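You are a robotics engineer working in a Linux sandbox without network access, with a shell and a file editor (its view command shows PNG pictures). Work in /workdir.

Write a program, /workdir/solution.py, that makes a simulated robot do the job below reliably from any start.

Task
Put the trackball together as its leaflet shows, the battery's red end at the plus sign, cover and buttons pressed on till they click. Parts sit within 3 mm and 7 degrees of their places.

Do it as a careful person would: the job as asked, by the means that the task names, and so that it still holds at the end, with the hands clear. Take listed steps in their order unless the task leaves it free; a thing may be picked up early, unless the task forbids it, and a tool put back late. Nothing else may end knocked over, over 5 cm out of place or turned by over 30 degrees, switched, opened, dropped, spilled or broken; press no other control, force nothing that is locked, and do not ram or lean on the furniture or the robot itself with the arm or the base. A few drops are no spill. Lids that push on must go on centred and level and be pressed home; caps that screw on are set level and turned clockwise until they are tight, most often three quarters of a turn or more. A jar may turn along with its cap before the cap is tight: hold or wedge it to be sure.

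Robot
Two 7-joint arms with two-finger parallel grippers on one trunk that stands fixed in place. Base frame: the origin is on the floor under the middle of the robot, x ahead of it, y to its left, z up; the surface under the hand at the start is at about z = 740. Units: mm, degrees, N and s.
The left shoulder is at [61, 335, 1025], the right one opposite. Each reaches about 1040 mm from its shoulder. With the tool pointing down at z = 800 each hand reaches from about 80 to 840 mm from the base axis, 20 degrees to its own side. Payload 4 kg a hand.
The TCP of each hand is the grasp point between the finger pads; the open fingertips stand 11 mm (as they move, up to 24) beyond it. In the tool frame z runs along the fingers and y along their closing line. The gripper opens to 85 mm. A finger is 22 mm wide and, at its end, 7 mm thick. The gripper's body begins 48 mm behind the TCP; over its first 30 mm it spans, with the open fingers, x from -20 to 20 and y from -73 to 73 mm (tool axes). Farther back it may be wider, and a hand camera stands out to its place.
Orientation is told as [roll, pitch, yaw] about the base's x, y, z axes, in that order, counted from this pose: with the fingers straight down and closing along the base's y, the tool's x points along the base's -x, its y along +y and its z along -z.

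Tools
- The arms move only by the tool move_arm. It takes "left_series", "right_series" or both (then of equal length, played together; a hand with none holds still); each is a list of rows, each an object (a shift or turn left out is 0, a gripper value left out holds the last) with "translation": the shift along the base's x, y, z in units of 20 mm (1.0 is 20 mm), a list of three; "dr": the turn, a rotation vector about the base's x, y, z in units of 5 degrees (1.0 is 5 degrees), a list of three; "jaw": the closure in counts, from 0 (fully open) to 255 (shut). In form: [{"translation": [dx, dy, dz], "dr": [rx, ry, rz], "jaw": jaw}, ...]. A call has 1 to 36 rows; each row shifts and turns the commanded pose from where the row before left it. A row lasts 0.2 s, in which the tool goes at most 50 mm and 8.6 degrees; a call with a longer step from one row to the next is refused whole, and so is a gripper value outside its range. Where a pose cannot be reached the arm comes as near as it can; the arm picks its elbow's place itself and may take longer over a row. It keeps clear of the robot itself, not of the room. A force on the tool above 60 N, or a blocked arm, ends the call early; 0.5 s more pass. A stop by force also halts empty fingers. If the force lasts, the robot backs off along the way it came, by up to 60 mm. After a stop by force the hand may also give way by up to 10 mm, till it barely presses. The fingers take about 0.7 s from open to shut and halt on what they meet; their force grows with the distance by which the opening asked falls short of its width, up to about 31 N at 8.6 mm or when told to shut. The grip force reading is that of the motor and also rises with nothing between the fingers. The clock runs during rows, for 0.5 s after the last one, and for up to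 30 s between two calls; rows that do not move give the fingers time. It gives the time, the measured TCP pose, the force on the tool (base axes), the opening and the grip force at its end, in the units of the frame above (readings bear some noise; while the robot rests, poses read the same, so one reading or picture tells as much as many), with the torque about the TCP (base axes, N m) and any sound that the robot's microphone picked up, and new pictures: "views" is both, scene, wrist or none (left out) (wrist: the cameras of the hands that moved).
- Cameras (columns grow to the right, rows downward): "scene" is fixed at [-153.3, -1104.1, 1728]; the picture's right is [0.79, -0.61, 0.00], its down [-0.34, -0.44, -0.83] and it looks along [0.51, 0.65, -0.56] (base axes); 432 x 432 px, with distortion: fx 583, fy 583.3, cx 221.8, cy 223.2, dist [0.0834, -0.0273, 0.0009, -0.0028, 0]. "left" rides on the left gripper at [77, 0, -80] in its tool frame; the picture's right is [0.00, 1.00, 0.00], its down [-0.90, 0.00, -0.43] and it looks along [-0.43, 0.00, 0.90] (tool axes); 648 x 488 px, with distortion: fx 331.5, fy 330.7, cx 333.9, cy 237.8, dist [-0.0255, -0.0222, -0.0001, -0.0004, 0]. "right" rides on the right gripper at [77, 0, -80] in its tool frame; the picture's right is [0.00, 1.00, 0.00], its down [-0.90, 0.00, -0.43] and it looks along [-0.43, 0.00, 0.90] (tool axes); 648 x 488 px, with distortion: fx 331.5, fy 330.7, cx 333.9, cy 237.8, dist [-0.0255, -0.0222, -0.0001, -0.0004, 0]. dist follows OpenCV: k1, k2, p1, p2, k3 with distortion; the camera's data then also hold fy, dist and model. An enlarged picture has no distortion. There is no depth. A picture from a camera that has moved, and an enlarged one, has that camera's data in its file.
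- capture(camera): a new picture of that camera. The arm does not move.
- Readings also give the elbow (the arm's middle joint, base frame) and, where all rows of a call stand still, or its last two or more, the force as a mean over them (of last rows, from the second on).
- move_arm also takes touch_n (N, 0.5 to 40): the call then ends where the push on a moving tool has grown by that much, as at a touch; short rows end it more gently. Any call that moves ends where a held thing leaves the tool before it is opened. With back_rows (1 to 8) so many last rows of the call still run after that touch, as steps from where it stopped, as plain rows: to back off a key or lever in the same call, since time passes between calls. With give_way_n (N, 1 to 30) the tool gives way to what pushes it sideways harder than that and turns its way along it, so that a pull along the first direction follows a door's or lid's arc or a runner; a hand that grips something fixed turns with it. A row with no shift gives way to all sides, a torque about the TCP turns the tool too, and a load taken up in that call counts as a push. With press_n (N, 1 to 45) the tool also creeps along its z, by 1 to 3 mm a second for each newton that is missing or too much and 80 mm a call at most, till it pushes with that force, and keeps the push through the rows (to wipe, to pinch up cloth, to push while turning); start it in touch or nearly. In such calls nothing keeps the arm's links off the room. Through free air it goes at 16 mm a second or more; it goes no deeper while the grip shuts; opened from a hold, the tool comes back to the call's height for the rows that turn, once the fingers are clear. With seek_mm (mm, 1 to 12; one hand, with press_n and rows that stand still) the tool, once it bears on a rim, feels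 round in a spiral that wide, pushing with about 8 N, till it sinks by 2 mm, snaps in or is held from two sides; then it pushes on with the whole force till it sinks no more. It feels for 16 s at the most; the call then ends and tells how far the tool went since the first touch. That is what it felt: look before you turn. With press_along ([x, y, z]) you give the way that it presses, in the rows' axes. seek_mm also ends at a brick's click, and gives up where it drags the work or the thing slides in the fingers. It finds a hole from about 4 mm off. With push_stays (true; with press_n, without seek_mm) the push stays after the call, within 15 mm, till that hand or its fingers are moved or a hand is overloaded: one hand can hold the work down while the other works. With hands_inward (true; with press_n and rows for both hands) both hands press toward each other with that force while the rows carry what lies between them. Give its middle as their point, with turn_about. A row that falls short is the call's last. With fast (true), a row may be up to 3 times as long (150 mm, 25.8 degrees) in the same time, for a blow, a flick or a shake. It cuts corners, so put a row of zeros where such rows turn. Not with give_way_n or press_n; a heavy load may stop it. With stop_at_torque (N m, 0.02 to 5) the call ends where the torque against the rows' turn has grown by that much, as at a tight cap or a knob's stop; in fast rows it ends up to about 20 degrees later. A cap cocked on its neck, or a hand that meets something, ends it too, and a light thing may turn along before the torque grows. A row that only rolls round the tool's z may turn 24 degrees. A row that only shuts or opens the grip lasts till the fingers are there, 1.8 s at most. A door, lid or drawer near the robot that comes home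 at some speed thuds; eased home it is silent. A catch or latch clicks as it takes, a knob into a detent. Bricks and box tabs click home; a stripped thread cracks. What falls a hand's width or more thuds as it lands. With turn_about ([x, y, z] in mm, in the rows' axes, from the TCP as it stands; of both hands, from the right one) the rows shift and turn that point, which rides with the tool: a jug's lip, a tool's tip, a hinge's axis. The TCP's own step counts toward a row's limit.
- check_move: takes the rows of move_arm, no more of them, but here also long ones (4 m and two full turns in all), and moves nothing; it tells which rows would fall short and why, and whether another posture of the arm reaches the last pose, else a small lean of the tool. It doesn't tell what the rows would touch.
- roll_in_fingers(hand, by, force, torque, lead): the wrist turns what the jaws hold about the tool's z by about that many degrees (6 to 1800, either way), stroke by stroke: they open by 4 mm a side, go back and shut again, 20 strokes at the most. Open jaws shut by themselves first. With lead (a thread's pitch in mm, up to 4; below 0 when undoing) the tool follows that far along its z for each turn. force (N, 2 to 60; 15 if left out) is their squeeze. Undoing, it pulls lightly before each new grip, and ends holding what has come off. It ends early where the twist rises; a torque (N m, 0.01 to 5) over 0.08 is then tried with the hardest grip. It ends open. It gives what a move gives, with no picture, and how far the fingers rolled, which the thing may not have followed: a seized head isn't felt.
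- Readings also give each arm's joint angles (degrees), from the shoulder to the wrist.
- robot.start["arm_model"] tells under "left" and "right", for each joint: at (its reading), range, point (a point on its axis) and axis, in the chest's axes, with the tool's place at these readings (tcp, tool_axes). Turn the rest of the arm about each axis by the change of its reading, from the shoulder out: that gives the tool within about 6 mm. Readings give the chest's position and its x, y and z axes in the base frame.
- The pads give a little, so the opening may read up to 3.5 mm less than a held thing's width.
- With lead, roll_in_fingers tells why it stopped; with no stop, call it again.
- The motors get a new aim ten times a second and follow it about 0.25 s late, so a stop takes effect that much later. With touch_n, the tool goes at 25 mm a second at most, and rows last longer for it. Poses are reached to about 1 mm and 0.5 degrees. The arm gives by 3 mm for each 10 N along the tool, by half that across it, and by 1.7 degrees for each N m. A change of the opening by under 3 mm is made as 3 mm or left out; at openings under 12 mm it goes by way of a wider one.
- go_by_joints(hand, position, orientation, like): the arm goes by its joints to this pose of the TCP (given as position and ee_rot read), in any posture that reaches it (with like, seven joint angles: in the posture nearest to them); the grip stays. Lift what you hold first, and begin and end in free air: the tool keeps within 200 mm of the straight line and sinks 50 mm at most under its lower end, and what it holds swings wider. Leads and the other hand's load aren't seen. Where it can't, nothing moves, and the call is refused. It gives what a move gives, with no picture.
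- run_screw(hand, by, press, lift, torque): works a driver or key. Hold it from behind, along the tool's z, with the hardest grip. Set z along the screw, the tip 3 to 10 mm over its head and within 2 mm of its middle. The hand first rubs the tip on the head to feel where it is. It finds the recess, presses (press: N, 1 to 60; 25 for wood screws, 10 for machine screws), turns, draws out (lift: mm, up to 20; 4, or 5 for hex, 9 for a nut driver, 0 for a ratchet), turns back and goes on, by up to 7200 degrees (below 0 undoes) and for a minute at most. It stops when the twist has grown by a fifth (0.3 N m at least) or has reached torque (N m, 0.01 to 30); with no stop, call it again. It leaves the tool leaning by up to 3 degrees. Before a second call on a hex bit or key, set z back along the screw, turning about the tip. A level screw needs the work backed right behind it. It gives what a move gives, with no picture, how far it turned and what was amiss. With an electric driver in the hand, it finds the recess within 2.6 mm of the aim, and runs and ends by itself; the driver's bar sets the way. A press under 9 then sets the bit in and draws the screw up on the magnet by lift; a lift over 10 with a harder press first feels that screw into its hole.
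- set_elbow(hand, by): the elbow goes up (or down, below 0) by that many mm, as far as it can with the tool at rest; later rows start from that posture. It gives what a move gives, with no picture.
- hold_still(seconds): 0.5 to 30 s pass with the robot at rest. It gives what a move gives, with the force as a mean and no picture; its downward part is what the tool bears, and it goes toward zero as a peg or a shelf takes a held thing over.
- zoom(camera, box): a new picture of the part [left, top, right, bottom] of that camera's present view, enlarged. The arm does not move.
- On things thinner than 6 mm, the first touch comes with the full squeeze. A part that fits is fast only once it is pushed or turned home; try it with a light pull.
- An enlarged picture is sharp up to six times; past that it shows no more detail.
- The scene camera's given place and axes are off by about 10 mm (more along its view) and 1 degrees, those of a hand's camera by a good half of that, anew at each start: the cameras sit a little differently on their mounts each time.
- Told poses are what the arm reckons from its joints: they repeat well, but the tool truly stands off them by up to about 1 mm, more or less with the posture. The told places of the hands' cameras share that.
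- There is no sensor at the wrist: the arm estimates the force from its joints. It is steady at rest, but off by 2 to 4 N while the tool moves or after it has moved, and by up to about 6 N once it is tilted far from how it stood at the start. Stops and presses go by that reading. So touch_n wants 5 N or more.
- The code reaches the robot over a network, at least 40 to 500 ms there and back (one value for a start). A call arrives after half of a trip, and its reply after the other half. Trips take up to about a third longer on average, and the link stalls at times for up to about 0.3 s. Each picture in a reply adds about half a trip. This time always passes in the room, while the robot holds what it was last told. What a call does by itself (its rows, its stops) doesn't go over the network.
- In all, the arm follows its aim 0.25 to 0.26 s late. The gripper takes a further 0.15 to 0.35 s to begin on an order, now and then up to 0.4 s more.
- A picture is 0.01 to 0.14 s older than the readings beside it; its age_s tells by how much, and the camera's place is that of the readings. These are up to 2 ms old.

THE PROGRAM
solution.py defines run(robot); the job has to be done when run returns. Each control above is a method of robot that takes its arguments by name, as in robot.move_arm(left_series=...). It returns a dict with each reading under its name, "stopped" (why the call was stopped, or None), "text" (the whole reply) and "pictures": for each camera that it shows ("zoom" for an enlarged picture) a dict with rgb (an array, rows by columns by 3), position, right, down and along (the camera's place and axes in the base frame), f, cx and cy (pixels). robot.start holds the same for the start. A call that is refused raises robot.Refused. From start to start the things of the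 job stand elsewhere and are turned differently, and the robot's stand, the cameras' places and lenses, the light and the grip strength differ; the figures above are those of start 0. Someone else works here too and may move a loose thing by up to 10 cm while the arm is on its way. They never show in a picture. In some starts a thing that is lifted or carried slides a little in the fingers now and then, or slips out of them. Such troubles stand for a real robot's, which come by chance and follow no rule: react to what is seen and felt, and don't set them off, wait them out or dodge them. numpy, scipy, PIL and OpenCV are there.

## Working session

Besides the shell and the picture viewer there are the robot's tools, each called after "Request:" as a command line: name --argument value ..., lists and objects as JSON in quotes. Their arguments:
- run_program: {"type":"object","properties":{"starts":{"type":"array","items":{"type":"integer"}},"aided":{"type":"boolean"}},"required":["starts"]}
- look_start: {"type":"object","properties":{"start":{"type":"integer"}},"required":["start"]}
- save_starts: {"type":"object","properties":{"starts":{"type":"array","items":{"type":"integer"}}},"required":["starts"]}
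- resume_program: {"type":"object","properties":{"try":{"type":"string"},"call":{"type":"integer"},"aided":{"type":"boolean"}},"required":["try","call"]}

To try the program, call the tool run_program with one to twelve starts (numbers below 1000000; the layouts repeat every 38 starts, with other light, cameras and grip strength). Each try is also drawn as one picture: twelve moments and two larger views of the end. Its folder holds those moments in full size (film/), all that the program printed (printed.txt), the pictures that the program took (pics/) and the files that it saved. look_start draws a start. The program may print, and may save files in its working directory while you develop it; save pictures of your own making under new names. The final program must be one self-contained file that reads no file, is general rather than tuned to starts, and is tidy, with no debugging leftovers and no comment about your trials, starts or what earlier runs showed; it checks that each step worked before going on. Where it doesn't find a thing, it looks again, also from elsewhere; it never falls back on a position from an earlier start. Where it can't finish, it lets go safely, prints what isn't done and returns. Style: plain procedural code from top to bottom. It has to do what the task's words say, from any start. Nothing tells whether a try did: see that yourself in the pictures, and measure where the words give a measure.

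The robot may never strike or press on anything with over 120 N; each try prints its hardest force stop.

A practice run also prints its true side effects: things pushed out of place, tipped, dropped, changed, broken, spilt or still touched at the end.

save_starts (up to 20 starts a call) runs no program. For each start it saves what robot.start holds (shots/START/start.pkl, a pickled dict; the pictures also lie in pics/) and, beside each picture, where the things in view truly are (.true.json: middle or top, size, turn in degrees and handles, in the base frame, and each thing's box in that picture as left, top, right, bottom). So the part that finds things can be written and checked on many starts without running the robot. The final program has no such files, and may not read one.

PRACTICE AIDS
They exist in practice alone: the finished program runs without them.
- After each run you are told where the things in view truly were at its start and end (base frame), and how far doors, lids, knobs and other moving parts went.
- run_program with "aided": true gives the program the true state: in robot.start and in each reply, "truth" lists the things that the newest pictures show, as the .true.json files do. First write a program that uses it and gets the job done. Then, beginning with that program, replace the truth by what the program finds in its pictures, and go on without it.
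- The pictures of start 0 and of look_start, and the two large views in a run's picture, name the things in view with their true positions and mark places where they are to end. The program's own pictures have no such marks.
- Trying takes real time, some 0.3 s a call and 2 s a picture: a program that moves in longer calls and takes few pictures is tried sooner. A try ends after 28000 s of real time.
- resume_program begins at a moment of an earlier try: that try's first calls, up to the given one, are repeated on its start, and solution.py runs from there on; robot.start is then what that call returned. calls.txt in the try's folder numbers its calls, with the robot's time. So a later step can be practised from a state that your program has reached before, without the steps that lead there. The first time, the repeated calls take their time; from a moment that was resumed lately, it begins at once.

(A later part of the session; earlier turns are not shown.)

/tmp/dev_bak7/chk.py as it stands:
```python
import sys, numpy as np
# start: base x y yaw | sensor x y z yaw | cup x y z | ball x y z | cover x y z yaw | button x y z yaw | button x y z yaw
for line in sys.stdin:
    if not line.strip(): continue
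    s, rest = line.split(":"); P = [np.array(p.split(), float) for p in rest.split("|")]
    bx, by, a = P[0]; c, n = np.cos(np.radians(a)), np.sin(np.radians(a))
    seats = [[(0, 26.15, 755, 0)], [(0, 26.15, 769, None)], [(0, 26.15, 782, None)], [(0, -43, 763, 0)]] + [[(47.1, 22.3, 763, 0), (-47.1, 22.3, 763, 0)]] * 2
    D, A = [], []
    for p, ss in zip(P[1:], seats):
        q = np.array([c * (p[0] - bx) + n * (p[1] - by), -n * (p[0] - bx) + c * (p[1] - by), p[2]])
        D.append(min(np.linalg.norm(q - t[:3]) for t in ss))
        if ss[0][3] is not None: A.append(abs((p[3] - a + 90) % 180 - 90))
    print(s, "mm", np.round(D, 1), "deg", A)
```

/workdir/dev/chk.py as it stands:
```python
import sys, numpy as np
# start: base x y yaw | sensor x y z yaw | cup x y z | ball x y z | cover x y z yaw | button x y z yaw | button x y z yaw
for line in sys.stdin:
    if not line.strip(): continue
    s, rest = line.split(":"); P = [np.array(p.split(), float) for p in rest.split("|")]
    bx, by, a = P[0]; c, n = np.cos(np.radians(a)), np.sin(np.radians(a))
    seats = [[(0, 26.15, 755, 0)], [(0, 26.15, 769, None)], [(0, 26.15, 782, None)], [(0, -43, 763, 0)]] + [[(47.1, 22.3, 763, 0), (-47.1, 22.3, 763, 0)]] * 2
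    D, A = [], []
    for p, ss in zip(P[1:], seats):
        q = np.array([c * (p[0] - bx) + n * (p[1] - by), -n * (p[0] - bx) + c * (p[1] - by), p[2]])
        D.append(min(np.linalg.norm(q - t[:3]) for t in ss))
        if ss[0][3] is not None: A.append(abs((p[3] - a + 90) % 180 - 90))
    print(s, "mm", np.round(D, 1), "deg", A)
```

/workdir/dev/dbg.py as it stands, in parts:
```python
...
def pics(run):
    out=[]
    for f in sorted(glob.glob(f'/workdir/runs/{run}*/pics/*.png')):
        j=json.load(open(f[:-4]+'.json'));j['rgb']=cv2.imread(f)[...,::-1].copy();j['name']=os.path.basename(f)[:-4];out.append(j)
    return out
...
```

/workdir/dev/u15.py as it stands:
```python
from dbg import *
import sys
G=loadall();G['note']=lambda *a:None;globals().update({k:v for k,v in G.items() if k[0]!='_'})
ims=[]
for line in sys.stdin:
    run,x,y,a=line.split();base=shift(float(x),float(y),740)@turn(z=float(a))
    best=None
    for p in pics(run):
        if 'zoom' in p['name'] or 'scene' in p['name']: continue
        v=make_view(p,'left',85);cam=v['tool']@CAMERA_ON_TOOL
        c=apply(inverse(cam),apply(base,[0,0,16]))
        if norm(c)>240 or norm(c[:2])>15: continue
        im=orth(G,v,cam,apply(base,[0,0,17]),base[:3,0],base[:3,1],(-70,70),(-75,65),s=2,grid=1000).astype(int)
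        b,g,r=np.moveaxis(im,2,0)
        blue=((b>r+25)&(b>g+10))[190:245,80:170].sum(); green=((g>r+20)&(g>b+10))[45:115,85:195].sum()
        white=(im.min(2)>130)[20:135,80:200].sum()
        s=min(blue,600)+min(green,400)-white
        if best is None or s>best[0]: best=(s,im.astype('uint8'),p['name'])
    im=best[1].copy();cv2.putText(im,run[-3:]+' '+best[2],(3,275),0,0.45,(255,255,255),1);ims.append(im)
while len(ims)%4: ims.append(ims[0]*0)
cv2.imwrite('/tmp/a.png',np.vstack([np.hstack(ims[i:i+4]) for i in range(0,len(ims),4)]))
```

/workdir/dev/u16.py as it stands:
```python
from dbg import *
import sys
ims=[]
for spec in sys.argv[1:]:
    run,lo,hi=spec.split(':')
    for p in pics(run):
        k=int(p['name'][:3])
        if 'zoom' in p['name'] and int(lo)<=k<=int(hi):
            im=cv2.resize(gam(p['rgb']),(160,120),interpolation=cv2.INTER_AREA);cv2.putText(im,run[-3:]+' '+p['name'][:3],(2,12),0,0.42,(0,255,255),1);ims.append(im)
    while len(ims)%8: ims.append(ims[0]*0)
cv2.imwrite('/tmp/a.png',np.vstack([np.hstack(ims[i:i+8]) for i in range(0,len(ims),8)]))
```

Request:
run_program --starts '[226,227,228,229,230,231,232,233,234,235,236,237]'

```text
start 226: the program ran to its end; ended at 588 s after 339 calls; force stops 0; side effects: none; picture: runs/048_start226/film.png
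truly, at the start (base frame, mm): trackball base middle [698.0, 90.0, 754.0], turned -90.0 degrees; sensor board middle [553.0, 179.0, 745.0], turned -70.0 degrees; blue battery middle [614.0, 202.0, 747.0], turned -35.0 degrees; bearing cup middle [561.0, 68.0, 748.0], turned -51.0 degrees; trackball ball middle [729.0, -49.0, 766.0], turned -89.0 degrees; palm cover middle [560.0, -24.0, 752.0], turned 46.0 degrees; click button middle [645.0, -82.0, 758.0], turned -85.0 degrees; click button middle [563.0, -107.0, 751.0], turned 6.0 degrees; wax tin middle [601.0, 355.0, 758.0], turned -90.0 degrees; yellow switch box middle [406.0, -285.0, 758.0], turned -98.0 degrees; red spring box middle [501.0, -285.0, 758.0], turned -85.0 degrees; oil bottle middle [601.0, 428.0, 778.0], turned -90.0 degrees; polish bottle middle [601.0, 495.0, 793.0], turned -90.0 degrees; green damper box middle [596.0, -285.0, 758.0], turned -93.0 degrees; teal keycap box middle [396.0, -395.0, 758.0], turned -86.0 degrees; button holder middle [648.0, -104.0, 747.0], turned -85.0 degrees
truly, at the end (base frame, mm): trackball base middle [699.0, 90.0, 754.0], turned -90.0 degrees; sensor board middle [724.0, 90.0, 755.0], turned 90.0 degrees; bearing cup middle [724.0, 89.0, 769.0], turned 73.0 degrees; trackball ball middle [724.0, 89.0, 782.0], turned -45.0 degrees; palm cover middle [656.0, 90.0, 763.0], turned 90.0 degrees; click button middle [720.0, 43.0, 763.0], turned -90.0 degrees; click button middle [721.0, 137.0, 763.0], turned -91.0 degrees; teal keycap box middle [396.0, -395.0, 758.0], turned -86.0 degrees; brown carton left bottom flap middle [391.0, -575.0, 748.0], turned to 0.0 degrees (shut 90.0, open 0.0); purple cable box middle [491.0, -395.0, 758.0], turned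 -96.0 degrees; brown carton left wall middle [476.0, -575.0, 748.0], turned to 2.0 degrees (shut 90.0, open 0.0); brown carton front bottom flap middle [387.0, -610.0, 742.0], turned to 0.0 degrees (shut 90.0, open 0.0); polish bottle middle [601.0, 495.0, 793.0], turned -90.0 degrees; yellow switch box middle [406.0, -285.0, 758.0], turned -98.0 degrees; brown carton middle [476.0, -610.0, 742.0], turned -90.0 degrees; oil bottle middle [601.0, 428.0, 778.0], turned -90.0 degrees
truly, parts that move: brown carton left bottom flap turns from 90 (shut) to 0 (open) degrees: 0 at the start, 0 to 0 on the way, 0 at the end; brown carton left wall turns from 90 (shut) to 0 (open) degrees: 2 at the start, 2 to 2 on the way, 2 at the end; brown carton front bottom flap turns from 90 (shut) to 0 (open) degrees: 0 at the start, 0 to 0 on the way, 0 at the end; brown carton left top flap turns from 90 (shut) to 0 (open) degrees: 0 at the start, 0 to 0 on the way, 0 at the end; brown carton front top flap turns from 90 (shut) to 0 (open) degrees: 0 at the start, 0 to 0 on the way, 0 at the end
The trackball is assembled.

start 227: the program ran to its end; ended at 378 s after 229 calls; force stops 0; side effects: none; picture: runs/048_start227/film.png
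truly, at the start (base frame, mm): trackball base middle [653.0, 67.0, 754.0], turned 144.0 degrees; sensor board middle [556.0, 282.0, 745.0], turned -98.0 degrees; blue battery middle [711.0, 262.0, 747.0], turned 164.0 degrees; bearing cup middle [621.0, 261.0, 748.0], turned 99.0 degrees; trackball ball middle [733.0, -105.0, 766.0], turned -85.0 degrees; palm cover middle [576.0, -78.0, 752.0], turned -12.0 degrees; click button middle [661.0, -63.0, 758.0], turned -90.0 degrees; click button middle [662.0, -151.0, 751.0], turned 64.0 degrees; red spring box middle [501.0, -285.0, 758.0], turned -85.0 degrees; wax tin middle [601.0, 355.0, 758.0], turned -90.0 degrees; green damper box middle [596.0, -285.0, 758.0], turned -93.0 degrees; yellow switch box middle [406.0, -285.0, 758.0], turned -98.0 degrees; oil bottle middle [601.0, 428.0, 778.0], turned -90.0 degrees; button holder middle [661.0, -85.0, 747.0], turned -90.0 degrees; polish bottle middle [601.0, 495.0, 793.0], turned -90.0 degrees; purple cable box middle [491.0, -395.0, 758.0], turned -96.0 degrees
truly, at the end (base frame, mm): trackball base middle [653.0, 67.0, 754.0], turned 143.0 degrees; sensor board middle [638.0, 46.0, 755.0], turned -37.0 degrees; bearing cup middle [637.0, 46.0, 769.0], turned -45.0 degrees; trackball ball middle [637.0, 46.0, 782.0], turned -151.0 degrees; palm cover middle [679.0, 101.0, 763.0], turned -37.0 degrees; click button middle [678.0, 21.0, 763.0], turned -37.0 degrees; click button middle [602.0, 77.0, 763.0], turned 144.0 degrees; teal keycap box middle [396.0, -395.0, 758.0], turned -86.0 degrees; brown carton left bottom flap middle [391.0, -575.0, 748.0], turned to 0.0 degrees (shut 90.0, open 0.0); purple cable box middle [491.0, -395.0, 758.0],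 turned -96.0 degrees; brown carton left wall middle [476.0, -575.0, 748.0], turned to 2.0 degrees (shut 90.0, open 0.0); brown carton front bottom flap middle [387.0, -610.0, 742.0], turned to 0.0 degrees (shut 90.0, open 0.0); yellow switch box middle [406.0, -285.0, 758.0], turned -98.0 degrees; brown carton middle [476.0, -610.0, 742.0], turned -90.0 degrees; oil bottle middle [601.0, 428.0, 778.0], turned -90.0 degrees; orange stabiliser box middle [586.0, -395.0, 758.0], turned -87.0 degrees
truly, parts that move: brown carton left bottom flap turns from 90 (shut) to 0 (open) degrees: 0 at the start, 0 to 0 on the way, 0 at the end; brown carton left wall turns from 90 (shut) to 0 (open) degrees: 2 at the start, 2 to 2 on the way, 2 at the end; brown carton front bottom flap turns from 90 (shut) to 0 (open) degrees: 0 at the start, 0 to 0 on the way, 0 at the end
The trackball is assembled.

start 228: the program ran to its end; ended at 583 s after 293 calls; force stops 0; side effects: none; picture: runs/048_start228/film.png
truly, at the start (base frame, mm): trackball base middle [655.0, -89.0, 754.0], turned -86.0 degrees; sensor board middle [579.0, 111.0, 745.0], turned -96.0 degrees; blue battery middle [737.0, 30.0, 751.0], turned -95.0 degrees; bearing cup middle [655.0, 107.0, 748.0], turned -82.0 degrees; trackball ball middle [725.0, -242.0, 766.0], turned -92.0 degrees; palm cover middle [538.0, -265.0, 752.0], turned -86.0 degrees; click button middle [661.0, -213.0, 758.0], turned -90.0 degrees; click button middle [596.0, -230.0, 751.0], turned 5.0 degrees; red spring box middle [501.0, -435.0, 758.0], turned -85.0 degrees; green damper box middle [596.0, -435.0, 758.0], turned -93.0 degrees; yellow switch box middle [406.0, -435.0, 758.0],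 turned -98.0 degrees; purple cable box middle [491.0, -545.0, 758.0], turned -96.0 degrees; orange stabiliser box middle [586.0, -545.0, 758.0], turned -87.0 degrees; teal keycap box middle [396.0, -545.0, 758.0], turned -86.0 degrees; button holder middle [661.0, -235.0, 747.0], turned -90.0 degrees; ball stand middle [725.0, -242.0, 744.0], turned -92.0 degrees
truly, at the end (base frame, mm): trackball base middle [655.0, -89.0, 754.0], turned -86.0 degrees; sensor board middle [681.0, -86.0, 755.0], turned 94.0 degrees; blue battery middle [612.0, -91.0, 757.0], turned -86.0 degrees; bearing cup middle [681.0, -87.0, 769.0], turned 177.0 degrees; trackball ball middle [681.0, -87.0, 782.0], turned -178.0 degrees; palm cover middle [612.0, -92.0, 763.0], turned 94.0 degrees; click button middle [673.0, -40.0, 763.0], turned 94.0 degrees; click button middle [680.0, -134.0, 763.0], turned -86.0 degrees; yellow switch box middle [406.0, -435.0, 758.0], turned -98.0 degrees; teal keycap box middle [396.0, -545.0, 758.0], turned -86.0 degrees; red spring box middle [501.0, -435.0, 758.0], turned -85.0 degrees; purple cable box middle [491.0, -545.0, 758.0], turned -96.0 degrees; polish bottle middle [601.0, 345.0, 793.0], turned -90.0 degrees; green damper box middle [596.0, -435.0, 758.0], turned -93.0 degrees; orange stabiliser box middle [586.0, -545.0, 758.0], turned -87.0 degrees; brown carton left bottom flap middle [391.0, -725.0, 748.0], turned to 0.0 degrees (shut 90.0, open 0.0)
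truly, parts that move: brown carton left bottom flap turns from 90 (shut) to 0 (open) degrees: 0 at the start, 0 to 0 on the way, 0 at the end; brown carton left top flap turns from 90 (shut) to 0 (open) degrees: 0 at the start, 0 to 0 on the way, 0 at the end
The trackball is assembled.

start 229: the program ran to its end; ended at 583 s after 326 calls; force stops 0; side effects: none; picture: runs/048_start229/film.png
truly, at the start (base frame, mm): trackball base middle [535.0, -55.0, 754.0], turned -83.0 degrees; sensor board middle [636.0, 159.0, 745.0], turned -83.0 degrees; blue battery middle [632.0, 75.0, 751.0], turned -111.0 degrees; bearing cup middle [555.0, 136.0, 748.0], turned 15.0 degrees; trackball ball middle [630.0, -231.0, 762.0], turned -30.0 degrees; palm cover middle [467.0, -200.0, 752.0], turned -19.0 degrees; click button middle [555.0, -166.0, 758.0], turned -92.0 degrees; click button middle [554.0, -210.0, 758.0], turned -92.0 degrees; green damper box middle [496.0, -385.0, 758.0], turned -93.0 degrees; wax tin middle [501.0, 255.0, 758.0], turned -90.0 degrees; red spring box middle [401.0, -385.0, 758.0], turned -85.0 degrees; card cradle middle [632.0, 75.0, 744.0], turned -111.0 degrees; orange stabiliser box middle [486.0, -495.0, 758.0], turned -87.0 degrees; oil bottle middle [501.0, 328.0, 778.0], turned -90.0 degrees; purple cable box middle [391.0, -495.0, 758.0], turned -96.0 degrees; yellow switch box middle [306.0, -385.0, 758.0], turned -98.0 degrees
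truly, at the end (base frame, mm): trackball base middle [535.0, -55.0, 754.0], turned -83.0 degrees; sensor board middle [561.0, -52.0, 755.0], turned 98.0 degrees; bearing cup middle [562.0, -52.0, 769.0], turned 36.0 degrees; trackball ball middle [562.0, -52.0, 782.0], turned 8.0 degrees; palm cover middle [492.0, -61.0, 763.0], turned 97.0 degrees; click button middle [550.0, -6.0, 763.0], turned -83.0 degrees; click button middle [563.0, -99.0, 763.0], turned -82.0 degrees; purple cable box middle [391.0, -495.0, 758.0], turned -96.0 degrees; teal keycap box middle [296.0, -495.0, 758.0], turned -86.0 degrees; red spring box middle [401.0, -385.0, 758.0], turned -85.0 degrees; orange stabiliser box middle [486.0, -495.0, 758.0], turned -87.0 degrees; yellow switch box middle [306.0, -385.0, 758.0], turned -98.0 degrees; green damper box middle [496.0, -385.0, 758.0], turned -93.0 degrees; brown carton left wall middle [376.0, -675.0, 748.0], turned to 2.0 degrees (shut 90.0, open 0.0); brown carton left top flap middle [461.0, -675.0, 748.0], turned to 0.0 degrees (shut 90.0, open 0.0); brown carton left bottom flap middle [291.0, -675.0, 748.0], turned to 0.0 degrees (shut 90.0, open 0.0)
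truly, parts that move: brown carton left wall turns from 90 (shut) to 0 (open) degrees: 2 at the start, 2 to 2 on the way, 2 at the end; brown carton left top flap turns from 90 (shut) to 0 (open) degrees: 0 at the start, 0 to 0 on the way, 0 at the end; brown carton left bottom flap turns from 90 (shut) to 0 (open) degrees: 0 at the start, 0 to 0 on the way, 0 at the end
The trackball is assembled.

start 230: the program ran to its end; ended at 587 s after 297 calls; force stops 0; side effects: none; picture: runs/048_start230/film.png
truly, at the start (base frame, mm): trackball base middle [625.0, 0.0, 754.0], turned -84.0 degrees; sensor board middle [575.0, 114.0, 745.0], turned -121.0 degrees; blue battery middle [647.0, 125.0, 751.0], turned -68.0 degrees; bearing cup middle [536.0, 205.0, 748.0], turned 121.0 degrees; trackball ball middle [681.0, -199.0, 762.0], turned 100.0 degrees; palm cover middle [529.0, -132.0, 752.0], turned -83.0 degrees; click button middle [614.0, -111.0, 758.0], turned -90.0 degrees; click button middle [614.0, -155.0, 758.0], turned -90.0 degrees; red spring box middle [451.0, -335.0, 758.0], turned -85.0 degrees; green damper box middle [546.0, -335.0, 758.0], turned -93.0 degrees; yellow switch box middle [356.0, -335.0, 758.0], turned -98.0 degrees; wax tin middle [551.0, 305.0, 758.0], turned -90.0 degrees; button holder middle [614.0, -133.0, 747.0], turned -90.0 degrees; purple cable box middle [441.0, -445.0, 758.0], turned -96.0 degrees; orange stabiliser box middle [536.0, -445.0, 758.0], turned -87.0 degrees; oil bottle middle [551.0, 378.0, 778.0], turned -90.0 degrees
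truly, at the end (base frame, mm): trackball base middle [595.0, -8.0, 754.0], turned -83.0 degrees; sensor board middle [621.0, -4.0, 755.0], turned -83.0 degrees; bearing cup middle [622.0, -5.0, 769.0], turned -82.0 degrees; trackball ball middle [622.0, -5.0, 782.0], turned 136.0 degrees; palm cover middle [553.0, -13.0, 763.0], turned 97.0 degrees; click button middle [612.0, 42.0, 763.0], turned -84.0 degrees; click button middle [623.0, -52.0, 763.0], turned -83.0 degrees; teal keycap box middle [346.0, -445.0, 758.0], turned -86.0 degrees; purple cable box middle [441.0, -445.0, 758.0], turned -96.0 degrees; yellow switch box middle [356.0, -335.0, 758.0], turned -98.0 degrees; red spring box middle [451.0, -335.0, 758.0], turned -85.0 degrees; orange stabiliser box middle [536.0, -445.0, 758.0], turned -87.0 degrees; brown carton left bottom flap middle [341.0, -625.0, 748.0], turned to 0.0 degrees (shut 90.0, open 0.0); brown carton left wall middle [426.0, -625.0, 748.0], turned to 2.0 degrees (shut 90.0, open 0.0); green damper box middle [546.0, -335.0, 758.0], turned -93.0 degrees; brown carton left top flap middle [511.0, -625.0, 748.0], turned to 0.0 degrees (shut 90.0, open 0.0)
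truly, parts that move: brown carton left bottom flap turns from 90 (shut) to 0 (open) degrees: 0 at the start, 0 to 0 on the way, 0 at the end; brown carton left wall turns from 90 (shut) to 0 (open) degrees: 2 at the start, 2 to 2 on the way, 2 at the end; brown carton left top flap turns from 90 (shut) to 0 (open) degrees: 0 at the start, 0 to 0 on the way, 0 at the end
The trackball is assembled.

start 231: the program ran to its end; ended at 352 s after 232 calls; force stops 0; side effects: none; picture: runs/048_start231/film.png
truly, at the start (base frame, mm): trackball base middle [579.0, -74.0, 754.0], turned -82.0 degrees; sensor board middle [479.0, 101.0, 745.0], turned 26.0 degrees; blue battery middle [594.0, 114.0, 747.0], turned 146.0 degrees; bearing cup middle [548.0, 44.0, 748.0], turned 176.0 degrees; trackball ball middle [630.0, -252.0, 766.0], turned -87.0 degrees; palm cover middle [453.0, -208.0, 752.0], turned -88.0 degrees; click button middle [526.0, -225.0, 758.0], turned -102.0 degrees; click button middle [517.0, -268.0, 758.0], turned -102.0 degrees; wax tin middle [501.0, 205.0, 758.0], turned -90.0 degrees; oil bottle middle [501.0, 278.0, 778.0], turned -90.0 degrees; button holder middle [521.0, -246.0, 747.0], turned -102.0 degrees; polish bottle middle [501.0, 345.0, 793.0], turned -90.0 degrees; green damper box middle [496.0, -435.0, 758.0], turned -93.0 degrees; red spring box middle [401.0, -435.0, 758.0], turned -85.0 degrees; ball stand middle [630.0, -252.0, 744.0], turned -87.0 degrees; card cradle middle [641.0, 50.0, 744.0], turned -90.0 degrees
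truly, at the end (base frame, mm): trackball base middle [578.0, -74.0, 754.0], turned -82.0 degrees; sensor board middle [604.0, -71.0, 755.0], turned -82.0 degrees; bearing cup middle [604.0, -72.0, 769.0], turned -116.0 degrees; trackball ball middle [604.0, -72.0, 782.0], turned 146.0 degrees; palm cover middle [536.0, -80.0, 763.0], turned 98.0 degrees; click button middle [593.0, -24.0, 763.0], turned -82.0 degrees; click button middle [607.0, -117.0, 763.0], turned 98.0 degrees; red spring box middle [401.0, -435.0, 758.0], turned -85.0 degrees; purple cable box middle [391.0, -545.0, 758.0], turned -96.0 degrees; yellow switch box middle [306.0, -435.0, 758.0], turned -98.0 degrees; teal keycap box middle [296.0, -545.0, 758.0], turned -86.0 degrees; green damper box middle [496.0, -435.0, 758.0], turned -93.0 degrees; polish bottle middle [501.0, 345.0, 793.0], turned -90.0 degrees; orange stabiliser box middle [486.0, -545.0, 758.0], turned -87.0 degrees; oil bottle middle [501.0, 278.0, 778.0], turned -90.0 degrees; brown carton left wall middle [376.0, -725.0, 748.0], turned to 2.0 degrees (shut 90.0, open 0.0)
truly, parts that move: brown carton left wall turns from 90 (shut) to 0 (open) degrees: 2 at the start, 2 to 2 on the way, 2 at the end
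The trackball is assembled.

start 232: the program ran to its end; ended at 351 s after 226 calls; force stops 0; side effects: none; picture: runs/048_start232/film.png
truly, at the start (base frame, mm): trackball base middle [535.0, 51.0, 754.0], turned 84.0 degrees; sensor board middle [584.0, 216.0, 745.0], turned -142.0 degrees; blue battery middle [651.0, 111.0, 747.0], turned 104.0 degrees; bearing cup middle [500.0, 225.0, 748.0], turned 173.0 degrees; trackball ball middle [630.0, -141.0, 762.0], turned 59.0 degrees; palm cover middle [471.0, -96.0, 752.0], turned -82.0 degrees; click button middle [561.0, -63.0, 758.0], turned -90.0 degrees; click button middle [561.0, -107.0, 758.0], turned -90.0 degrees; card cradle middle [641.0, 200.0, 744.0], turned -90.0 degrees; red spring box middle [401.0, -285.0, 758.0], turned -85.0 degrees; wax tin middle [501.0, 355.0, 758.0], turned -90.0 degrees; green damper box middle [496.0, -285.0, 758.0], turned -93.0 degrees; yellow switch box middle [306.0, -285.0, 758.0], turned -98.0 degrees; button holder middle [561.0, -85.0, 747.0], turned -90.0 degrees; oil bottle middle [501.0, 428.0, 778.0], turned -90.0 degrees; trackball leaflet middle [785.0, 52.0, 873.0], turned -91.0 degrees
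truly, at the end (base frame, mm): trackball base middle [535.0, 51.0, 754.0], turned 84.0 degrees; sensor board middle [509.0, 53.0, 755.0], turned 84.0 degrees; bearing cup middle [509.0, 53.0, 769.0], turned 46.0 degrees; trackball ball middle [509.0, 53.0, 782.0], turned -112.0 degrees; palm cover middle [578.0, 46.0, 763.0], turned -96.0 degrees; click button middle [518.0, 100.0, 763.0], turned 84.0 degrees; click button middle [508.0, 6.0, 763.0], turned 84.0 degrees; purple cable box middle [391.0, -395.0, 758.0], turned -96.0 degrees; teal keycap box middle [296.0, -395.0, 758.0], turned -86.0 degrees; orange stabiliser box middle [486.0, -395.0, 758.0], turned -87.0 degrees; brown carton left wall middle [376.0, -575.0, 748.0], turned to 2.0 degrees (shut 90.0, open 0.0); brown carton left top flap middle [461.0, -575.0, 748.0], turned to 0.0 degrees (shut 90.0, open 0.0); brown carton left bottom flap middle [291.0, -575.0, 748.0], turned to 0.0 degrees (shut 90.0, open 0.0); wax tin middle [501.0, 355.0, 758.0], turned -90.0 degrees; brown carton middle [376.0, -610.0, 742.0], turned -90.0 degrees; red spring box middle [401.0, -285.0, 758.0], turned -85.0 degrees
truly, parts that move: brown carton left wall turns from 90 (shut) to 0 (open) degrees: 2 at the start, 2 to 2 on the way, 2 at the end; brown carton left top flap turns from 90 (shut) to 0 (open) degrees: 0 at the start, 0 to 0 on the way, 0 at the end; brown carton left bottom flap turns from 90 (shut) to 0 (open) degrees: 0 at the start, 0 to 0 on the way, 0 at the end
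The trackball is assembled.

start 233: the program ran to its end; ended at 350 s after 227 calls; force stops 0; side effects: none; picture: runs/048_start233/film.png
truly, at the start (base frame, mm): trackball base middle [545.0, 132.0, 754.0], turned -98.0 degrees; sensor board middle [585.0, 314.0, 745.0], turned 131.0 degrees; blue battery middle [521.0, 269.0, 747.0], turned -142.0 degrees; bearing cup middle [517.0, 334.0, 748.0], turned 175.0 degrees; trackball ball middle [641.0, -52.0, 766.0], turned -73.0 degrees; palm cover middle [483.0, -14.0, 752.0], turned -83.0 degrees; click button middle [569.0, 19.0, 758.0], turned -92.0 degrees; click button middle [560.0, -45.0, 757.0], turned -114.0 degrees; wax tin middle [501.0, 405.0, 758.0], turned -90.0 degrees; oil bottle middle [501.0, 478.0, 778.0], turned -90.0 degrees; polish bottle middle [501.0, 545.0, 793.0], turned -90.0 degrees; button holder middle [569.0, -3.0, 747.0], turned -92.0 degrees; green damper box middle [496.0, -235.0, 758.0], turned -93.0 degrees; red spring box middle [401.0, -235.0, 758.0], turned -85.0 degrees; ball stand middle [641.0, -52.0, 744.0], turned -73.0 degrees; card cradle middle [641.0, 250.0, 744.0], turned -90.0 degrees
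truly, at the end (base frame, mm): trackball base middle [545.0, 132.0, 754.0], turned -98.0 degrees; sensor board middle [571.0, 129.0, 755.0], turned -98.0 degrees; bearing cup middle [571.0, 129.0, 769.0], turned 4.0 degrees; trackball ball middle [571.0, 129.0, 782.0], turned 86.0 degrees; palm cover middle [503.0, 138.0, 763.0], turned -98.0 degrees; click button middle [573.0, 176.0, 763.0], turned -98.0 degrees; click button middle [561.0, 83.0, 763.0], turned -98.0 degrees; oil bottle middle [501.0, 478.0, 778.0], turned -90.0 degrees; brown carton left wall middle [376.0, -525.0, 748.0], turned to 2.0 degrees (shut 90.0, open 0.0); brown carton left top flap middle [461.0, -525.0, 748.0], turned to 0.0 degrees (shut 90.0, open 0.0); purple cable box middle [391.0, -345.0, 758.0], turned -96.0 degrees; brown carton left bottom flap middle [291.0, -525.0, 748.0], turned to 0.0 degrees (shut 90.0, open 0.0); brown carton middle [376.0, -560.0, 742.0], turned -90.0 degrees; wax tin middle [501.0, 405.0, 758.0], turned -90.0 degrees; teal keycap box middle [296.0, -345.0, 758.0], turned -86.0 degrees; brown carton front top flap middle [465.0, -560.0, 742.0], turned to 0.0 degrees (shut 90.0, open 0.0)
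truly, parts that move: brown carton left wall turns from 90 (shut) to 0 (open) degrees: 2 at the start, 2 to 2 on the way, 2 at the end; brown carton left top flap turns from 90 (shut) to 0 (open) degrees: 0 at the start, 0 to 0 on the way, 0 at the end; brown carton left bottom flap turns from 90 (shut) to 0 (open) degrees: 0 at the start, 0 to 0 on the way, 0 at the end; brown carton front top flap turns from 90 (shut) to 0 (open) degrees: 0 at the start, 0 to 0 on the way, 0 at the end
The trackball is assembled.

start 234: the program ran to its end; ended at 500 s after 290 calls; force stops 0; side effects: none; picture: runs/048_start234/film.png
truly, at the start (base frame, mm): trackball base middle [567.0, 170.0, 754.0], turned 19.0 degrees; sensor board middle [682.0, 323.0, 745.0], turned -141.0 degrees; blue battery middle [692.0, 137.0, 747.0], turned -163.0 degrees; bearing cup middle [516.0, 307.0, 748.0], turned 68.0 degrees; trackball ball middle [686.0, 8.0, 766.0], turned -97.0 degrees; palm cover middle [516.0, -13.0, 752.0], turned 174.0 degrees; click button middle [609.0, 21.0, 758.0], turned -80.0 degrees; click button middle [603.0, -55.0, 754.0], turned 7.0 degrees; button holder middle [613.0, -1.0, 747.0], turned -80.0 degrees; green damper box middle [546.0, -235.0, 758.0], turned -93.0 degrees; red spring box middle [451.0, -235.0, 758.0], turned -85.0 degrees; wax tin middle [551.0, 405.0, 758.0], turned -90.0 degrees; ball stand middle [686.0, 8.0, 744.0], turned -97.0 degrees; oil bottle middle [551.0, 478.0, 778.0], turned -90.0 degrees; yellow switch box middle [356.0, -235.0, 758.0], turned -98.0 degrees; card cradle middle [691.0, 250.0, 744.0], turned -90.0 degrees
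truly, at the end (base frame, mm): trackball base middle [568.0, 170.0, 754.0], turned 19.0 degrees; bearing cup middle [559.0, 196.0, 769.0], turned -123.0 degrees; trackball ball middle [559.0, 196.0, 782.0], turned -76.0 degrees; palm cover middle [581.0, 130.0, 763.0], turned -161.0 degrees; click button middle [605.0, 206.0, 763.0], turned 19.0 degrees; click button middle [516.0, 176.0, 763.0], turned -162.0 degrees; brown carton left bottom flap middle [341.0, -525.0, 748.0], turned to 0.0 degrees (shut 90.0, open 0.0); brown carton left wall middle [426.0, -525.0, 748.0], turned to 2.0 degrees (shut 90.0, open 0.0); teal keycap box middle [346.0, -345.0, 758.0], turned -86.0 degrees; purple cable box middle [441.0, -345.0, 758.0], turned -96.0 degrees; polish bottle middle [551.0, 545.0, 793.0], turned -90.0 degrees; brown carton front bottom flap middle [337.0, -560.0, 742.0], turned to 0.0 degrees (shut 90.0, open 0.0); brown carton middle [426.0, -560.0, 742.0], turned -90.0 degrees; oil bottle middle [551.0, 478.0, 778.0], turned -90.0 degrees; brown carton left top flap middle [511.0, -525.0, 748.0], turned to 0.0 degrees (shut 90.0, open 0.0); wax tin middle [551.0, 405.0, 758.0], turned -90.0 degrees
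truly, parts that move: brown carton left bottom flap turns from 90 (shut) to 0 (open) degrees: 0 at the start, 0 to 0 on the way, 0 at the end; brown carton left wall turns from 90 (shut) to 0 (open) degrees: 2 at the start, 2 to 2 on the way, 2 at the end; brown carton front bottom flap turns from 90 (shut) to 0 (open) degrees: 0 at the start, 0 to 0 on the way, 0 at the end; brown carton left top flap turns from 90 (shut) to 0 (open) degrees: 0 at the start, 0 to 0 on the way, 0 at the end
The trackball is assembled.

start 235: the program ran to its end; ended at 389 s after 230 calls; force stops 0; side effects: none; picture: runs/048_start235/film.png
truly, at the start (base frame, mm): trackball base middle [638.0, -35.0, 754.0], turned -179.0 degrees; sensor board middle [615.0, 74.0, 745.0], turned 175.0 degrees; blue battery middle [738.0, 155.0, 747.0], turned -154.0 degrees; bearing cup middle [593.0, 179.0, 748.0], turned 156.0 degrees; trackball ball middle [733.0, -222.0, 762.0], turned -106.0 degrees; palm cover middle [560.0, -183.0, 752.0], turned -92.0 degrees; click button middle [658.0, -149.0, 758.0], turned -92.0 degrees; click button middle [656.0, -254.0, 751.0], turned 42.0 degrees; red spring box middle [501.0, -385.0, 758.0], turned -85.0 degrees; wax tin middle [601.0, 255.0, 758.0], turned -90.0 degrees; yellow switch box middle [406.0, -385.0, 758.0], turned -98.0 degrees; green damper box middle [596.0, -385.0, 758.0], turned -93.0 degrees; oil bottle middle [601.0, 328.0, 778.0], turned -90.0 degrees; purple cable box middle [491.0, -495.0, 758.0], turned -96.0 degrees; orange stabiliser box middle [586.0, -495.0, 758.0], turned -87.0 degrees; teal keycap box middle [396.0, -495.0, 758.0], turned -86.0 degrees
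truly, at the end (base frame, mm): trackball base middle [638.0, -34.0, 754.0], turned -179.0 degrees; sensor board middle [638.0, -61.0, 755.0], turned 1.0 degrees; blue battery middle [637.0, 8.0, 757.0], turned -179.0 degrees; bearing cup middle [638.0, -60.0, 769.0], turned 130.0 degrees; trackball ball middle [638.0, -60.0, 782.0], turned 30.0 degrees; palm cover middle [637.0, 9.0, 763.0], turned 1.0 degrees; click button middle [591.0, -57.0, 763.0], turned 1.0 degrees; click button middle [685.0, -56.0, 763.0], turned 1.0 degrees; teal keycap box middle [396.0, -495.0, 758.0], turned -86.0 degrees; yellow switch box middle [406.0, -385.0, 758.0], turned -98.0 degrees; purple cable box middle [491.0, -495.0, 758.0], turned -96.0 degrees; red spring box middle [501.0, -385.0, 758.0], turned -85.0 degrees; polish bottle middle [601.0, 395.0, 793.0], turned -90.0 degrees; orange stabiliser box middle [586.0, -495.0, 758.0], turned -87.0 degrees; brown carton left bottom flap middle [391.0, -675.0, 748.0], turned to 0.0 degrees (shut 90.0, open 0.0); green damper box middle [596.0, -385.0, 758.0], turned -93.0 degrees
truly, parts that move: brown carton left bottom flap turns from 90 (shut) to 0 (open) degrees: 0 at the start, 0 to 0 on the way, 0 at the end
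The trackball is assembled.

start 236: the program ran to its end; ended at 446 s after 230 calls; force stops 0; side effects: none; picture: runs/048_start236/film.png
truly, at the start (base frame, mm): trackball base middle [581.0, 10.0, 754.0], turned -90.0 degrees; sensor board middle [620.0, 223.0, 745.0], turned 28.0 degrees; blue battery middle [625.0, 104.0, 747.0], turned 8.0 degrees; bearing cup middle [531.0, 199.0, 748.0], turned 86.0 degrees; trackball ball middle [626.0, -163.0, 766.0], turned -95.0 degrees; palm cover middle [459.0, -119.0, 752.0], turned -52.0 degrees; click button middle [534.0, -100.0, 757.0], turned -165.0 degrees; click button middle [554.0, -163.0, 758.0], turned -86.0 degrees; red spring box middle [401.0, -335.0, 758.0], turned -85.0 degrees; green damper box middle [496.0, -335.0, 758.0], turned -93.0 degrees; button holder middle [553.0, -141.0, 747.0], turned -86.0 degrees; wax tin middle [501.0, 305.0, 758.0], turned -90.0 degrees; yellow switch box middle [306.0, -335.0, 758.0], turned -98.0 degrees; card cradle middle [641.0, 150.0, 744.0], turned -90.0 degrees; ball stand middle [626.0, -163.0, 744.0], turned -95.0 degrees; oil bottle middle [501.0, 378.0, 778.0], turned -90.0 degrees
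truly, at the end (base frame, mm): trackball base middle [581.0, 10.0, 754.0], turned -90.0 degrees; sensor board middle [607.0, 11.0, 755.0], turned 90.0 degrees; bearing cup middle [607.0, 10.0, 769.0], turned 146.0 degrees; trackball ball middle [607.0, 10.0, 782.0], turned 70.0 degrees; palm cover middle [538.0, 10.0, 763.0], turned 90.0 degrees; click button middle [603.0, -37.0, 763.0], turned 90.0 degrees; click button middle [603.0, 57.0, 763.0], turned 90.0 degrees; polish bottle middle [501.0, 445.0, 793.0], turned -90.0 degrees; purple cable box middle [391.0, -445.0, 758.0], turned -96.0 degrees; teal keycap box middle [296.0, -445.0, 758.0], turned -86.0 degrees; orange stabiliser box middle [486.0, -445.0, 758.0], turned -87.0 degrees; oil bottle middle [501.0, 378.0, 778.0], turned -90.0 degrees; red spring box middle [401.0, -335.0, 758.0], turned -85.0 degrees; yellow switch box middle [306.0, -335.0, 758.0], turned -98.0 degrees; brown carton left wall middle [376.0, -625.0, 748.0], turned to 2.0 degrees (shut 90.0, open 0.0); green damper box middle [496.0, -335.0, 758.0], turned -93.0 degrees
truly, parts that move: brown carton left wall turns from 90 (shut) to 0 (open) degrees: 2 at the start, 2 to 2 on the way, 2 at the end
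The trackball is assembled.

start 237: the program ran to its end; ended at 560 s after 324 calls; force stops 0; side effects: none; picture: runs/048_start237/film.png
truly, at the start (base frame, mm): trackball base middle [643.0, 32.0, 754.0], turned -83.0 degrees; sensor board middle [599.0, 236.0, 745.0], turned 111.0 degrees; blue battery middle [690.0, 191.0, 751.0], turned -119.0 degrees; bearing cup middle [616.0, 152.0, 748.0], turned -175.0 degrees; trackball ball middle [739.0, -189.0, 762.0], turned 47.0 degrees; palm cover middle [566.0, -205.0, 752.0], turned -20.0 degrees; click button middle [563.0, -94.0, 751.0], turned -117.0 degrees; click button middle [672.0, -183.0, 757.0], turned 155.0 degrees; red spring box middle [501.0, -335.0, 758.0], turned -85.0 degrees; yellow switch box middle [406.0, -335.0, 758.0], turned -98.0 degrees; green damper box middle [596.0, -335.0, 758.0], turned -93.0 degrees; button holder middle [659.0, -144.0, 747.0], turned -91.0 degrees; wax tin middle [601.0, 305.0, 758.0], turned -90.0 degrees; purple cable box middle [491.0, -445.0, 758.0], turned -96.0 degrees; orange stabiliser box middle [586.0, -445.0, 758.0], turned -87.0 degrees; teal keycap box middle [396.0, -445.0, 758.0], turned -86.0 degrees
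truly, at the end (base frame, mm): trackball base middle [643.0, 32.0, 754.0], turned -83.0 degrees; sensor board middle [669.0, 35.0, 755.0], turned -83.0 degrees; bearing cup middle [668.0, 37.0, 769.0], turned -108.0 degrees; trackball ball middle [668.0, 37.0, 782.0], turned 144.0 degrees; palm cover middle [600.0, 27.0, 763.0], turned -83.0 degrees; click button middle [659.0, 81.0, 763.0], turned -83.0 degrees; click button middle [670.0, -12.0, 763.0], turned 97.0 degrees; teal keycap box middle [396.0, -445.0, 758.0], turned -86.0 degrees; purple cable box middle [491.0, -445.0, 758.0], turned -96.0 degrees; yellow switch box middle [406.0, -335.0, 758.0], turned -98.0 degrees; brown carton left bottom flap middle [391.0, -625.0, 748.0], turned to 0.0 degrees (shut 90.0, open 0.0); red spring box middle [501.0, -335.0, 758.0], turned -85.0 degrees; polish bottle middle [601.0, 445.0, 793.0], turned -90.0 degrees; brown carton left wall middle [476.0, -625.0, 748.0], turned to 2.0 degrees (shut 90.0, open 0.0); orange stabiliser box middle [586.0, -445.0, 758.0], turned -87.0 degrees; brown carton front bottom flap middle [387.0, -660.0, 742.0], turned to 0.0 degrees (shut 90.0, open 0.0)
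truly, parts that move: brown carton left bottom flap turns from 90 (shut) to 0 (open) degrees: 0 at the start, 0 to 0 on the way, 0 at the end; brown carton left wall turns from 90 (shut) to 0 (open) degrees: 2 at the start, 2 to 2 on the way, 2 at the end; brown carton front bottom flap turns from 90 (shut) to 0 (open) degrees: 0 at the start, 0 to 0 on the way, 0 at the end
The trackball is assembled.
```

```bash
cd /workdir/dev && python3 chk.py <<'E' | sed 's/np.float64//g'
226: 699 90 -90|724 90 755 90|724 89 769|724 89 782|656 90 763 90|720 43 763 -90|721 137 763 -91
227: 653 67 143|638 46 755 -37|637 46 769|637 46 782|679 101 763 -37|678 21 763 -37|602 77 763 144
228: 655 -89 -86|681 -86 755 94|681 -87 769|681 -87 782|612 -92 763 94|673 -40 763 94|680 -134 763 -86
229: 535 -55 -83|561 -52 755 98|562 -52 769|562 -52 782|492 -61 763 97|550 -6 763 -83|563 -99 763 -82
230: 595 -8 -83|621 -4 755 -83|622 -5 769|622 -5 782|553 -13 763 97|612 42 763 -84|623 -52 763 -83
231: 578 -74 -82|604 -71 755 -82|604 -72 769|604 -72 782|536 -80 763 98|593 -24 763 -82|607 -117 763 98
232: 535 51 84|509 53 755 84|509 53 769|509 53 782|578 46 763 -96|518 100 763 84|508 6 763 84
233: 545 132 -98|571 129 755 -98|571 129 769|571 129 782|503 138 763 -98|573 176 763 -98|561 83 763 -98
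234(sensor hidden, first figure void): 568 170 19|0 0 0 19|559 196 769|559 196 782|581 130 763 -161|605 206 763 19|516 176 763 -162
235: 638 -34 -179|638 -61 755 1|638 -60 769|638 -60 782|637 9 763 1|591 -57 763 1|685 -56 763 1
236: 581 10 -90|607 11 755 90|607 10 769|607 10 782|538 10 763 90|603 -37 763 90|603 57 763 90
237: 643 32 -83|669 35 755 -83|668 37 769|668 37 782|600 27 763 -83|659 81 763 -83|670 -12 763 97
E
python3 u15.py <<'E'
048_start226 699 90 -90
048_start227 653 67 143
048_start228 655 -89 -86
048_start229 535 -55 -83
048_start230 595 -8 -83
048_start231 578 -74 -82
048_start232 535 51 84
048_start233 545 132 -98
048_start234 568 170 19
048_start235 638 -34 -179
048_start236 581 10 -90
048_start237 643 32 -83
E
for r in 226 228 229 230 234 237; do echo -n "$r: "; ls ../runs/048_start$r/pics | grep png | sed 's/.png//;s/_zoom/z/;s/[0-9]*_left/l/;s/[0-9]*_right/r/' | tr '\n' ' ' | sed 's/\([lr]\) /\1/g'; echo; done
```

```text
226 mm [1.1 1.5 1.5 0.  1.3 0.3] deg [(0.0), (0.0), (0.0), (1.0)]
227 mm [0.7 0.3 0.3 0.4 0.8 0.5] deg [(0.0), (0.0), (0.0), (1.0)]
228 mm [1.2 0.2 0.2 0.1 1.1 0.7] deg [(0.0), (0.0), (0.0), (0.0)]
229 mm [0.2 1.1 1.1 0.8 1.5 0.1] deg [(1.0), (0.0), (0.0), (1.0)]
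230 mm [0.8 1.1 1.1 0.7 0.8 0.1] deg [(0.0), (0.0), (1.0), (0.0)]
231 mm [0.6 1.6 1.6 0.6 0.6 0.6] deg [(0.0), (0.0), (0.0), (0.0)]
232 mm [0.7 0.7 0.7 0.6 0.3 0.5] deg [(0.0), (0.0), (0.0), (0.0)]
233 mm [0.6 0.6 0.6 0.6 0.8 0.9] deg [(0.0), (0.0), (0.0), (0.0)]
234(sensor hidden, first figure void) mm [9.597e+02 1.400e+00 1.400e+00 1.200e+00 5.000e-01 3.000e-01] deg [(0.0), (0.0), (0.0), (1.0)]
235 mm [1.  0.5 0.5 0.2 0.3 0.7] deg [(0.0), (0.0), (0.0), (0.0)]
236 mm [1.  0.1 0.1 0.  0.3 0.3] deg [(0.0), (0.0), (0.0), (0.0)]
237 mm [0.2 2.  2.  0.4 0.6 0.9] deg [(0.0), (0.0), (0.0), (0.0)]
226: lr000_scene lllrrrrrrllll042z 044z 049z 053z l056z lll070z 072z lllrrr092z 095z 099z 103z l106z lll118z 120z 125z 128z l132z lll144z 146z 150z 154z l157z lllll183z 185z 190z 193z l197z l200z lllrrr223z 225z 229z 232z l235z lllrrr258z 260z 264z 267z l270z lllll294z 296z 300z llllllrrr326z 328z 332z 335z l338z lllll361z 363z llll
228: lr000_scene lllrrrrrrrlll045z 047z rrrrrrlll082z 084z 088z 092z r095z rrr110z 112z 117z 120z 129z 131z 135z 139z r142z rrr156z rrrlll174z 176z 180z 183z r187z rrr200z 202z 206z 209z r212z rrrrr238z 240z 244z 247z r250z rrrrr274z 276z 280z 283z r286z rrrrr309z 311z rrrr
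229: lr000_scene lllrrrrrrrllll044z 046z 051z 055z l058z lll072z 074z 079z llllllrrr108z 111z 115z llllllrrr144z 146z 150z 154z l157z lll170z 172z 176z llllllrrr204z 206z 210z 214z l217z lll229z 231z 236z 239z l242z lllll269z 271z 273z 275z 280z 283z r286z rrrrr309z 311z 315z 318z r321z rrrrr344z 346z rrrr
230: lr000_scene lllrrrrrrrllll044z 046z 051z 055z l059z lllrrr086z 088z 093z 097z l100z lll118z 121z 125z llllllrrr153z 155z 159z 163z l166z lll178z 180z 185z 188z l191z lll204z 206z 211z 214z l217z lllll245z 247z 251z 254z r257z rrrrr281z 283z 287z 290z r293z rrrrr316z 319z rrrr
234: lr000_scene lllrrrrrrllll041z 043z 048z llllllrrr078z 080z 085z 088z l091z lll105z 107z 111z llllllrrr140z 142z 147z 150z l153z lll165z 167z 171z 175z l178z lll189z 192z 196z 199z l202z lllll230z 232z 236z 240z r243z rrrrr268z 270z 275z 278z l281z lllll304z 306z llll
237: lr000_scene lllrrrrrrrllll044z 046z llllllrrr080z 082z 087z 091z l094z lll107z 109z 113z llllllrrr141z 143z 147z 151z l154z lll166z 168z 173z 176z l179z lll194z 196z 200z 203z r206z rrrrr235z 237z 241z 244z l248z lllll272z 274z 279z 282z r285z rrrlll309z 311z 315z 318z r321z rrrrr345z 347z rrrr
```

View /tmp/a.png

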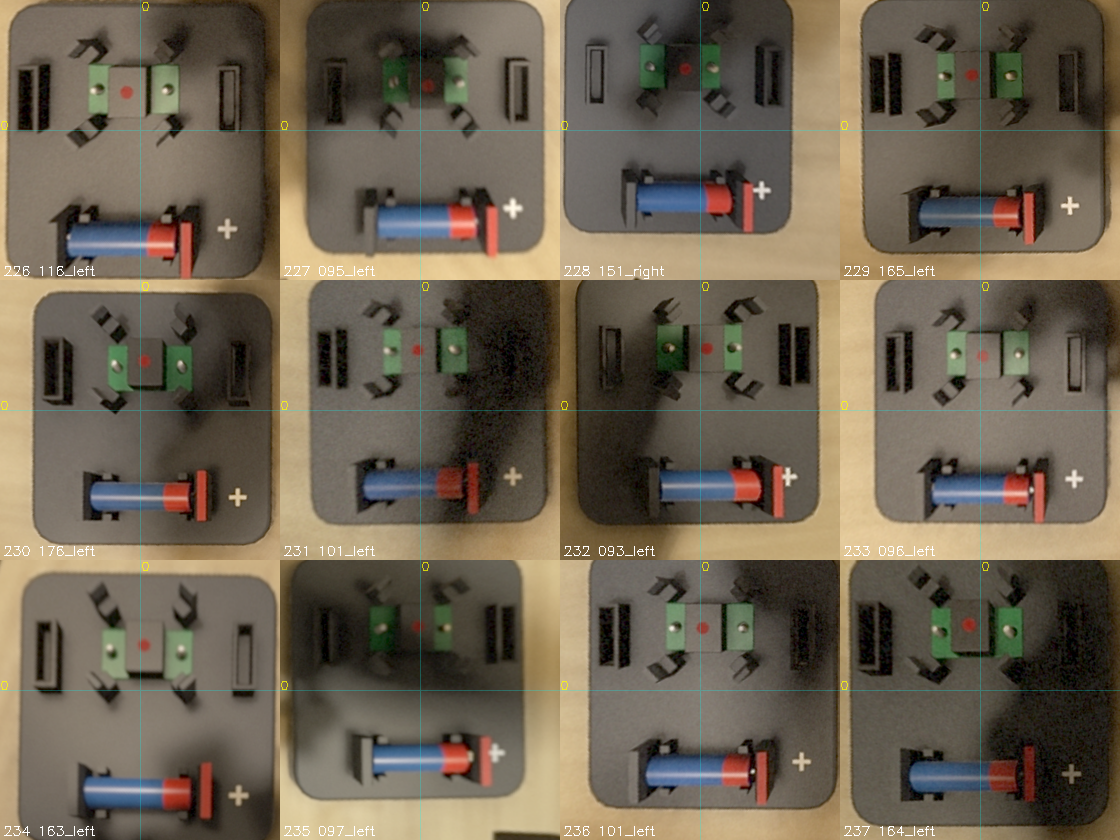

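```bash
cd /workdir/dev && python3 - <<'E'
from dbg import *
for run,names in [('046_start217',['082','118']),('046_start222',['080','145']),('048_start229',['079','115','176']),('048_start230',['125']),('048_start234',['048','111']),('048_start237',['113']),('048_start226',['300'])]:
    calls=[l.split() for l in open(f'/workdir/runs/{run}/calls.txt')]
    pc=[i for i,c in enumerate(calls) if c[3] in('zoom','capture')]
    P=[p['name'][:3] for p in pics(run) if not p['name'].startswith('000')]
    for n in names:
        i=pc[P.index(n)]
        print(run,n,'call',calls[i][0],' '.join('%s+%.1f'%(c[3][:4],float(c[1])-float(b[1])) for b,c in zip(calls[i-4:i+5],calls[i-3:i+6])))
E
cat > /workdir/solution.py <<'E'
def run(robot):
    print(robot.start["text"][:900])
E
python3 u16.py 048_start229:70:214 048_start230:118:159 048_start234:41:147 048_start237:107:147
```

```text
046_start217 082 call 67 move+1.9 move+1.4 move+1.4 zoom+0.1 move+1.6 move+1.0 move+2.7 capt+0.1 move+2.3
046_start217 118 call 97 move+2.0 move+1.4 move+1.4 zoom+0.1 move+1.9 move+1.0 move+1.6 capt+0.3 move+2.2
046_start222 080 call 63 move+2.2 move+1.5 move+1.7 zoom+0.3 move+1.6 move+3.2 move+1.8 capt+0.2 move+2.5
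046_start222 145 call 119 move+2.2 move+1.5 move+1.7 zoom+0.2 move+1.7 move+3.1 move+2.9 capt+0.2 move+3.2
048_start229 079 call 63 move+2.0 move+1.3 move+1.7 zoom+0.1 move+1.5 move+3.5 move+3.9 capt+0.1 move+2.3
048_start229 115 call 94 move+1.8 move+1.5 move+2.1 zoom+0.1 move+1.5 move+5.9 move+1.0 move+2.3 capt+0.1
048_start229 176 call 149 move+1.8 move+1.4 move+1.9 zoom+0.1 move+1.7 move+2.4 move+3.3 capt+0.0 move+2.3
048_start230 125 call 102 move+2.3 move+1.7 move+1.7 zoom+0.5 move+1.7 move+1.2 move+3.8 capt+0.4 move+2.7
048_start234 048 call 38 move+1.9 move+1.4 move+1.4 zoom+0.1 move+1.6 move+1.7 move+2.8 capt+0.1 move+2.4
048_start234 111 call 92 move+1.8 move+1.4 move+1.4 zoom+0.1 move+1.8 move+2.5 move+1.4 capt+0.0 move+2.3
048_start237 113 call 92 move+2.0 move+1.4 move+1.5 zoom+0.2 move+1.6 move+1.8 move+2.9 capt+0.2 move+2.3
048_start226 300 call 262 move+1.9 move+1.4 move+1.7 zoom+0.1 move+1.8 move+2.5 move+1.5 capt+0.2 move+2.4
```

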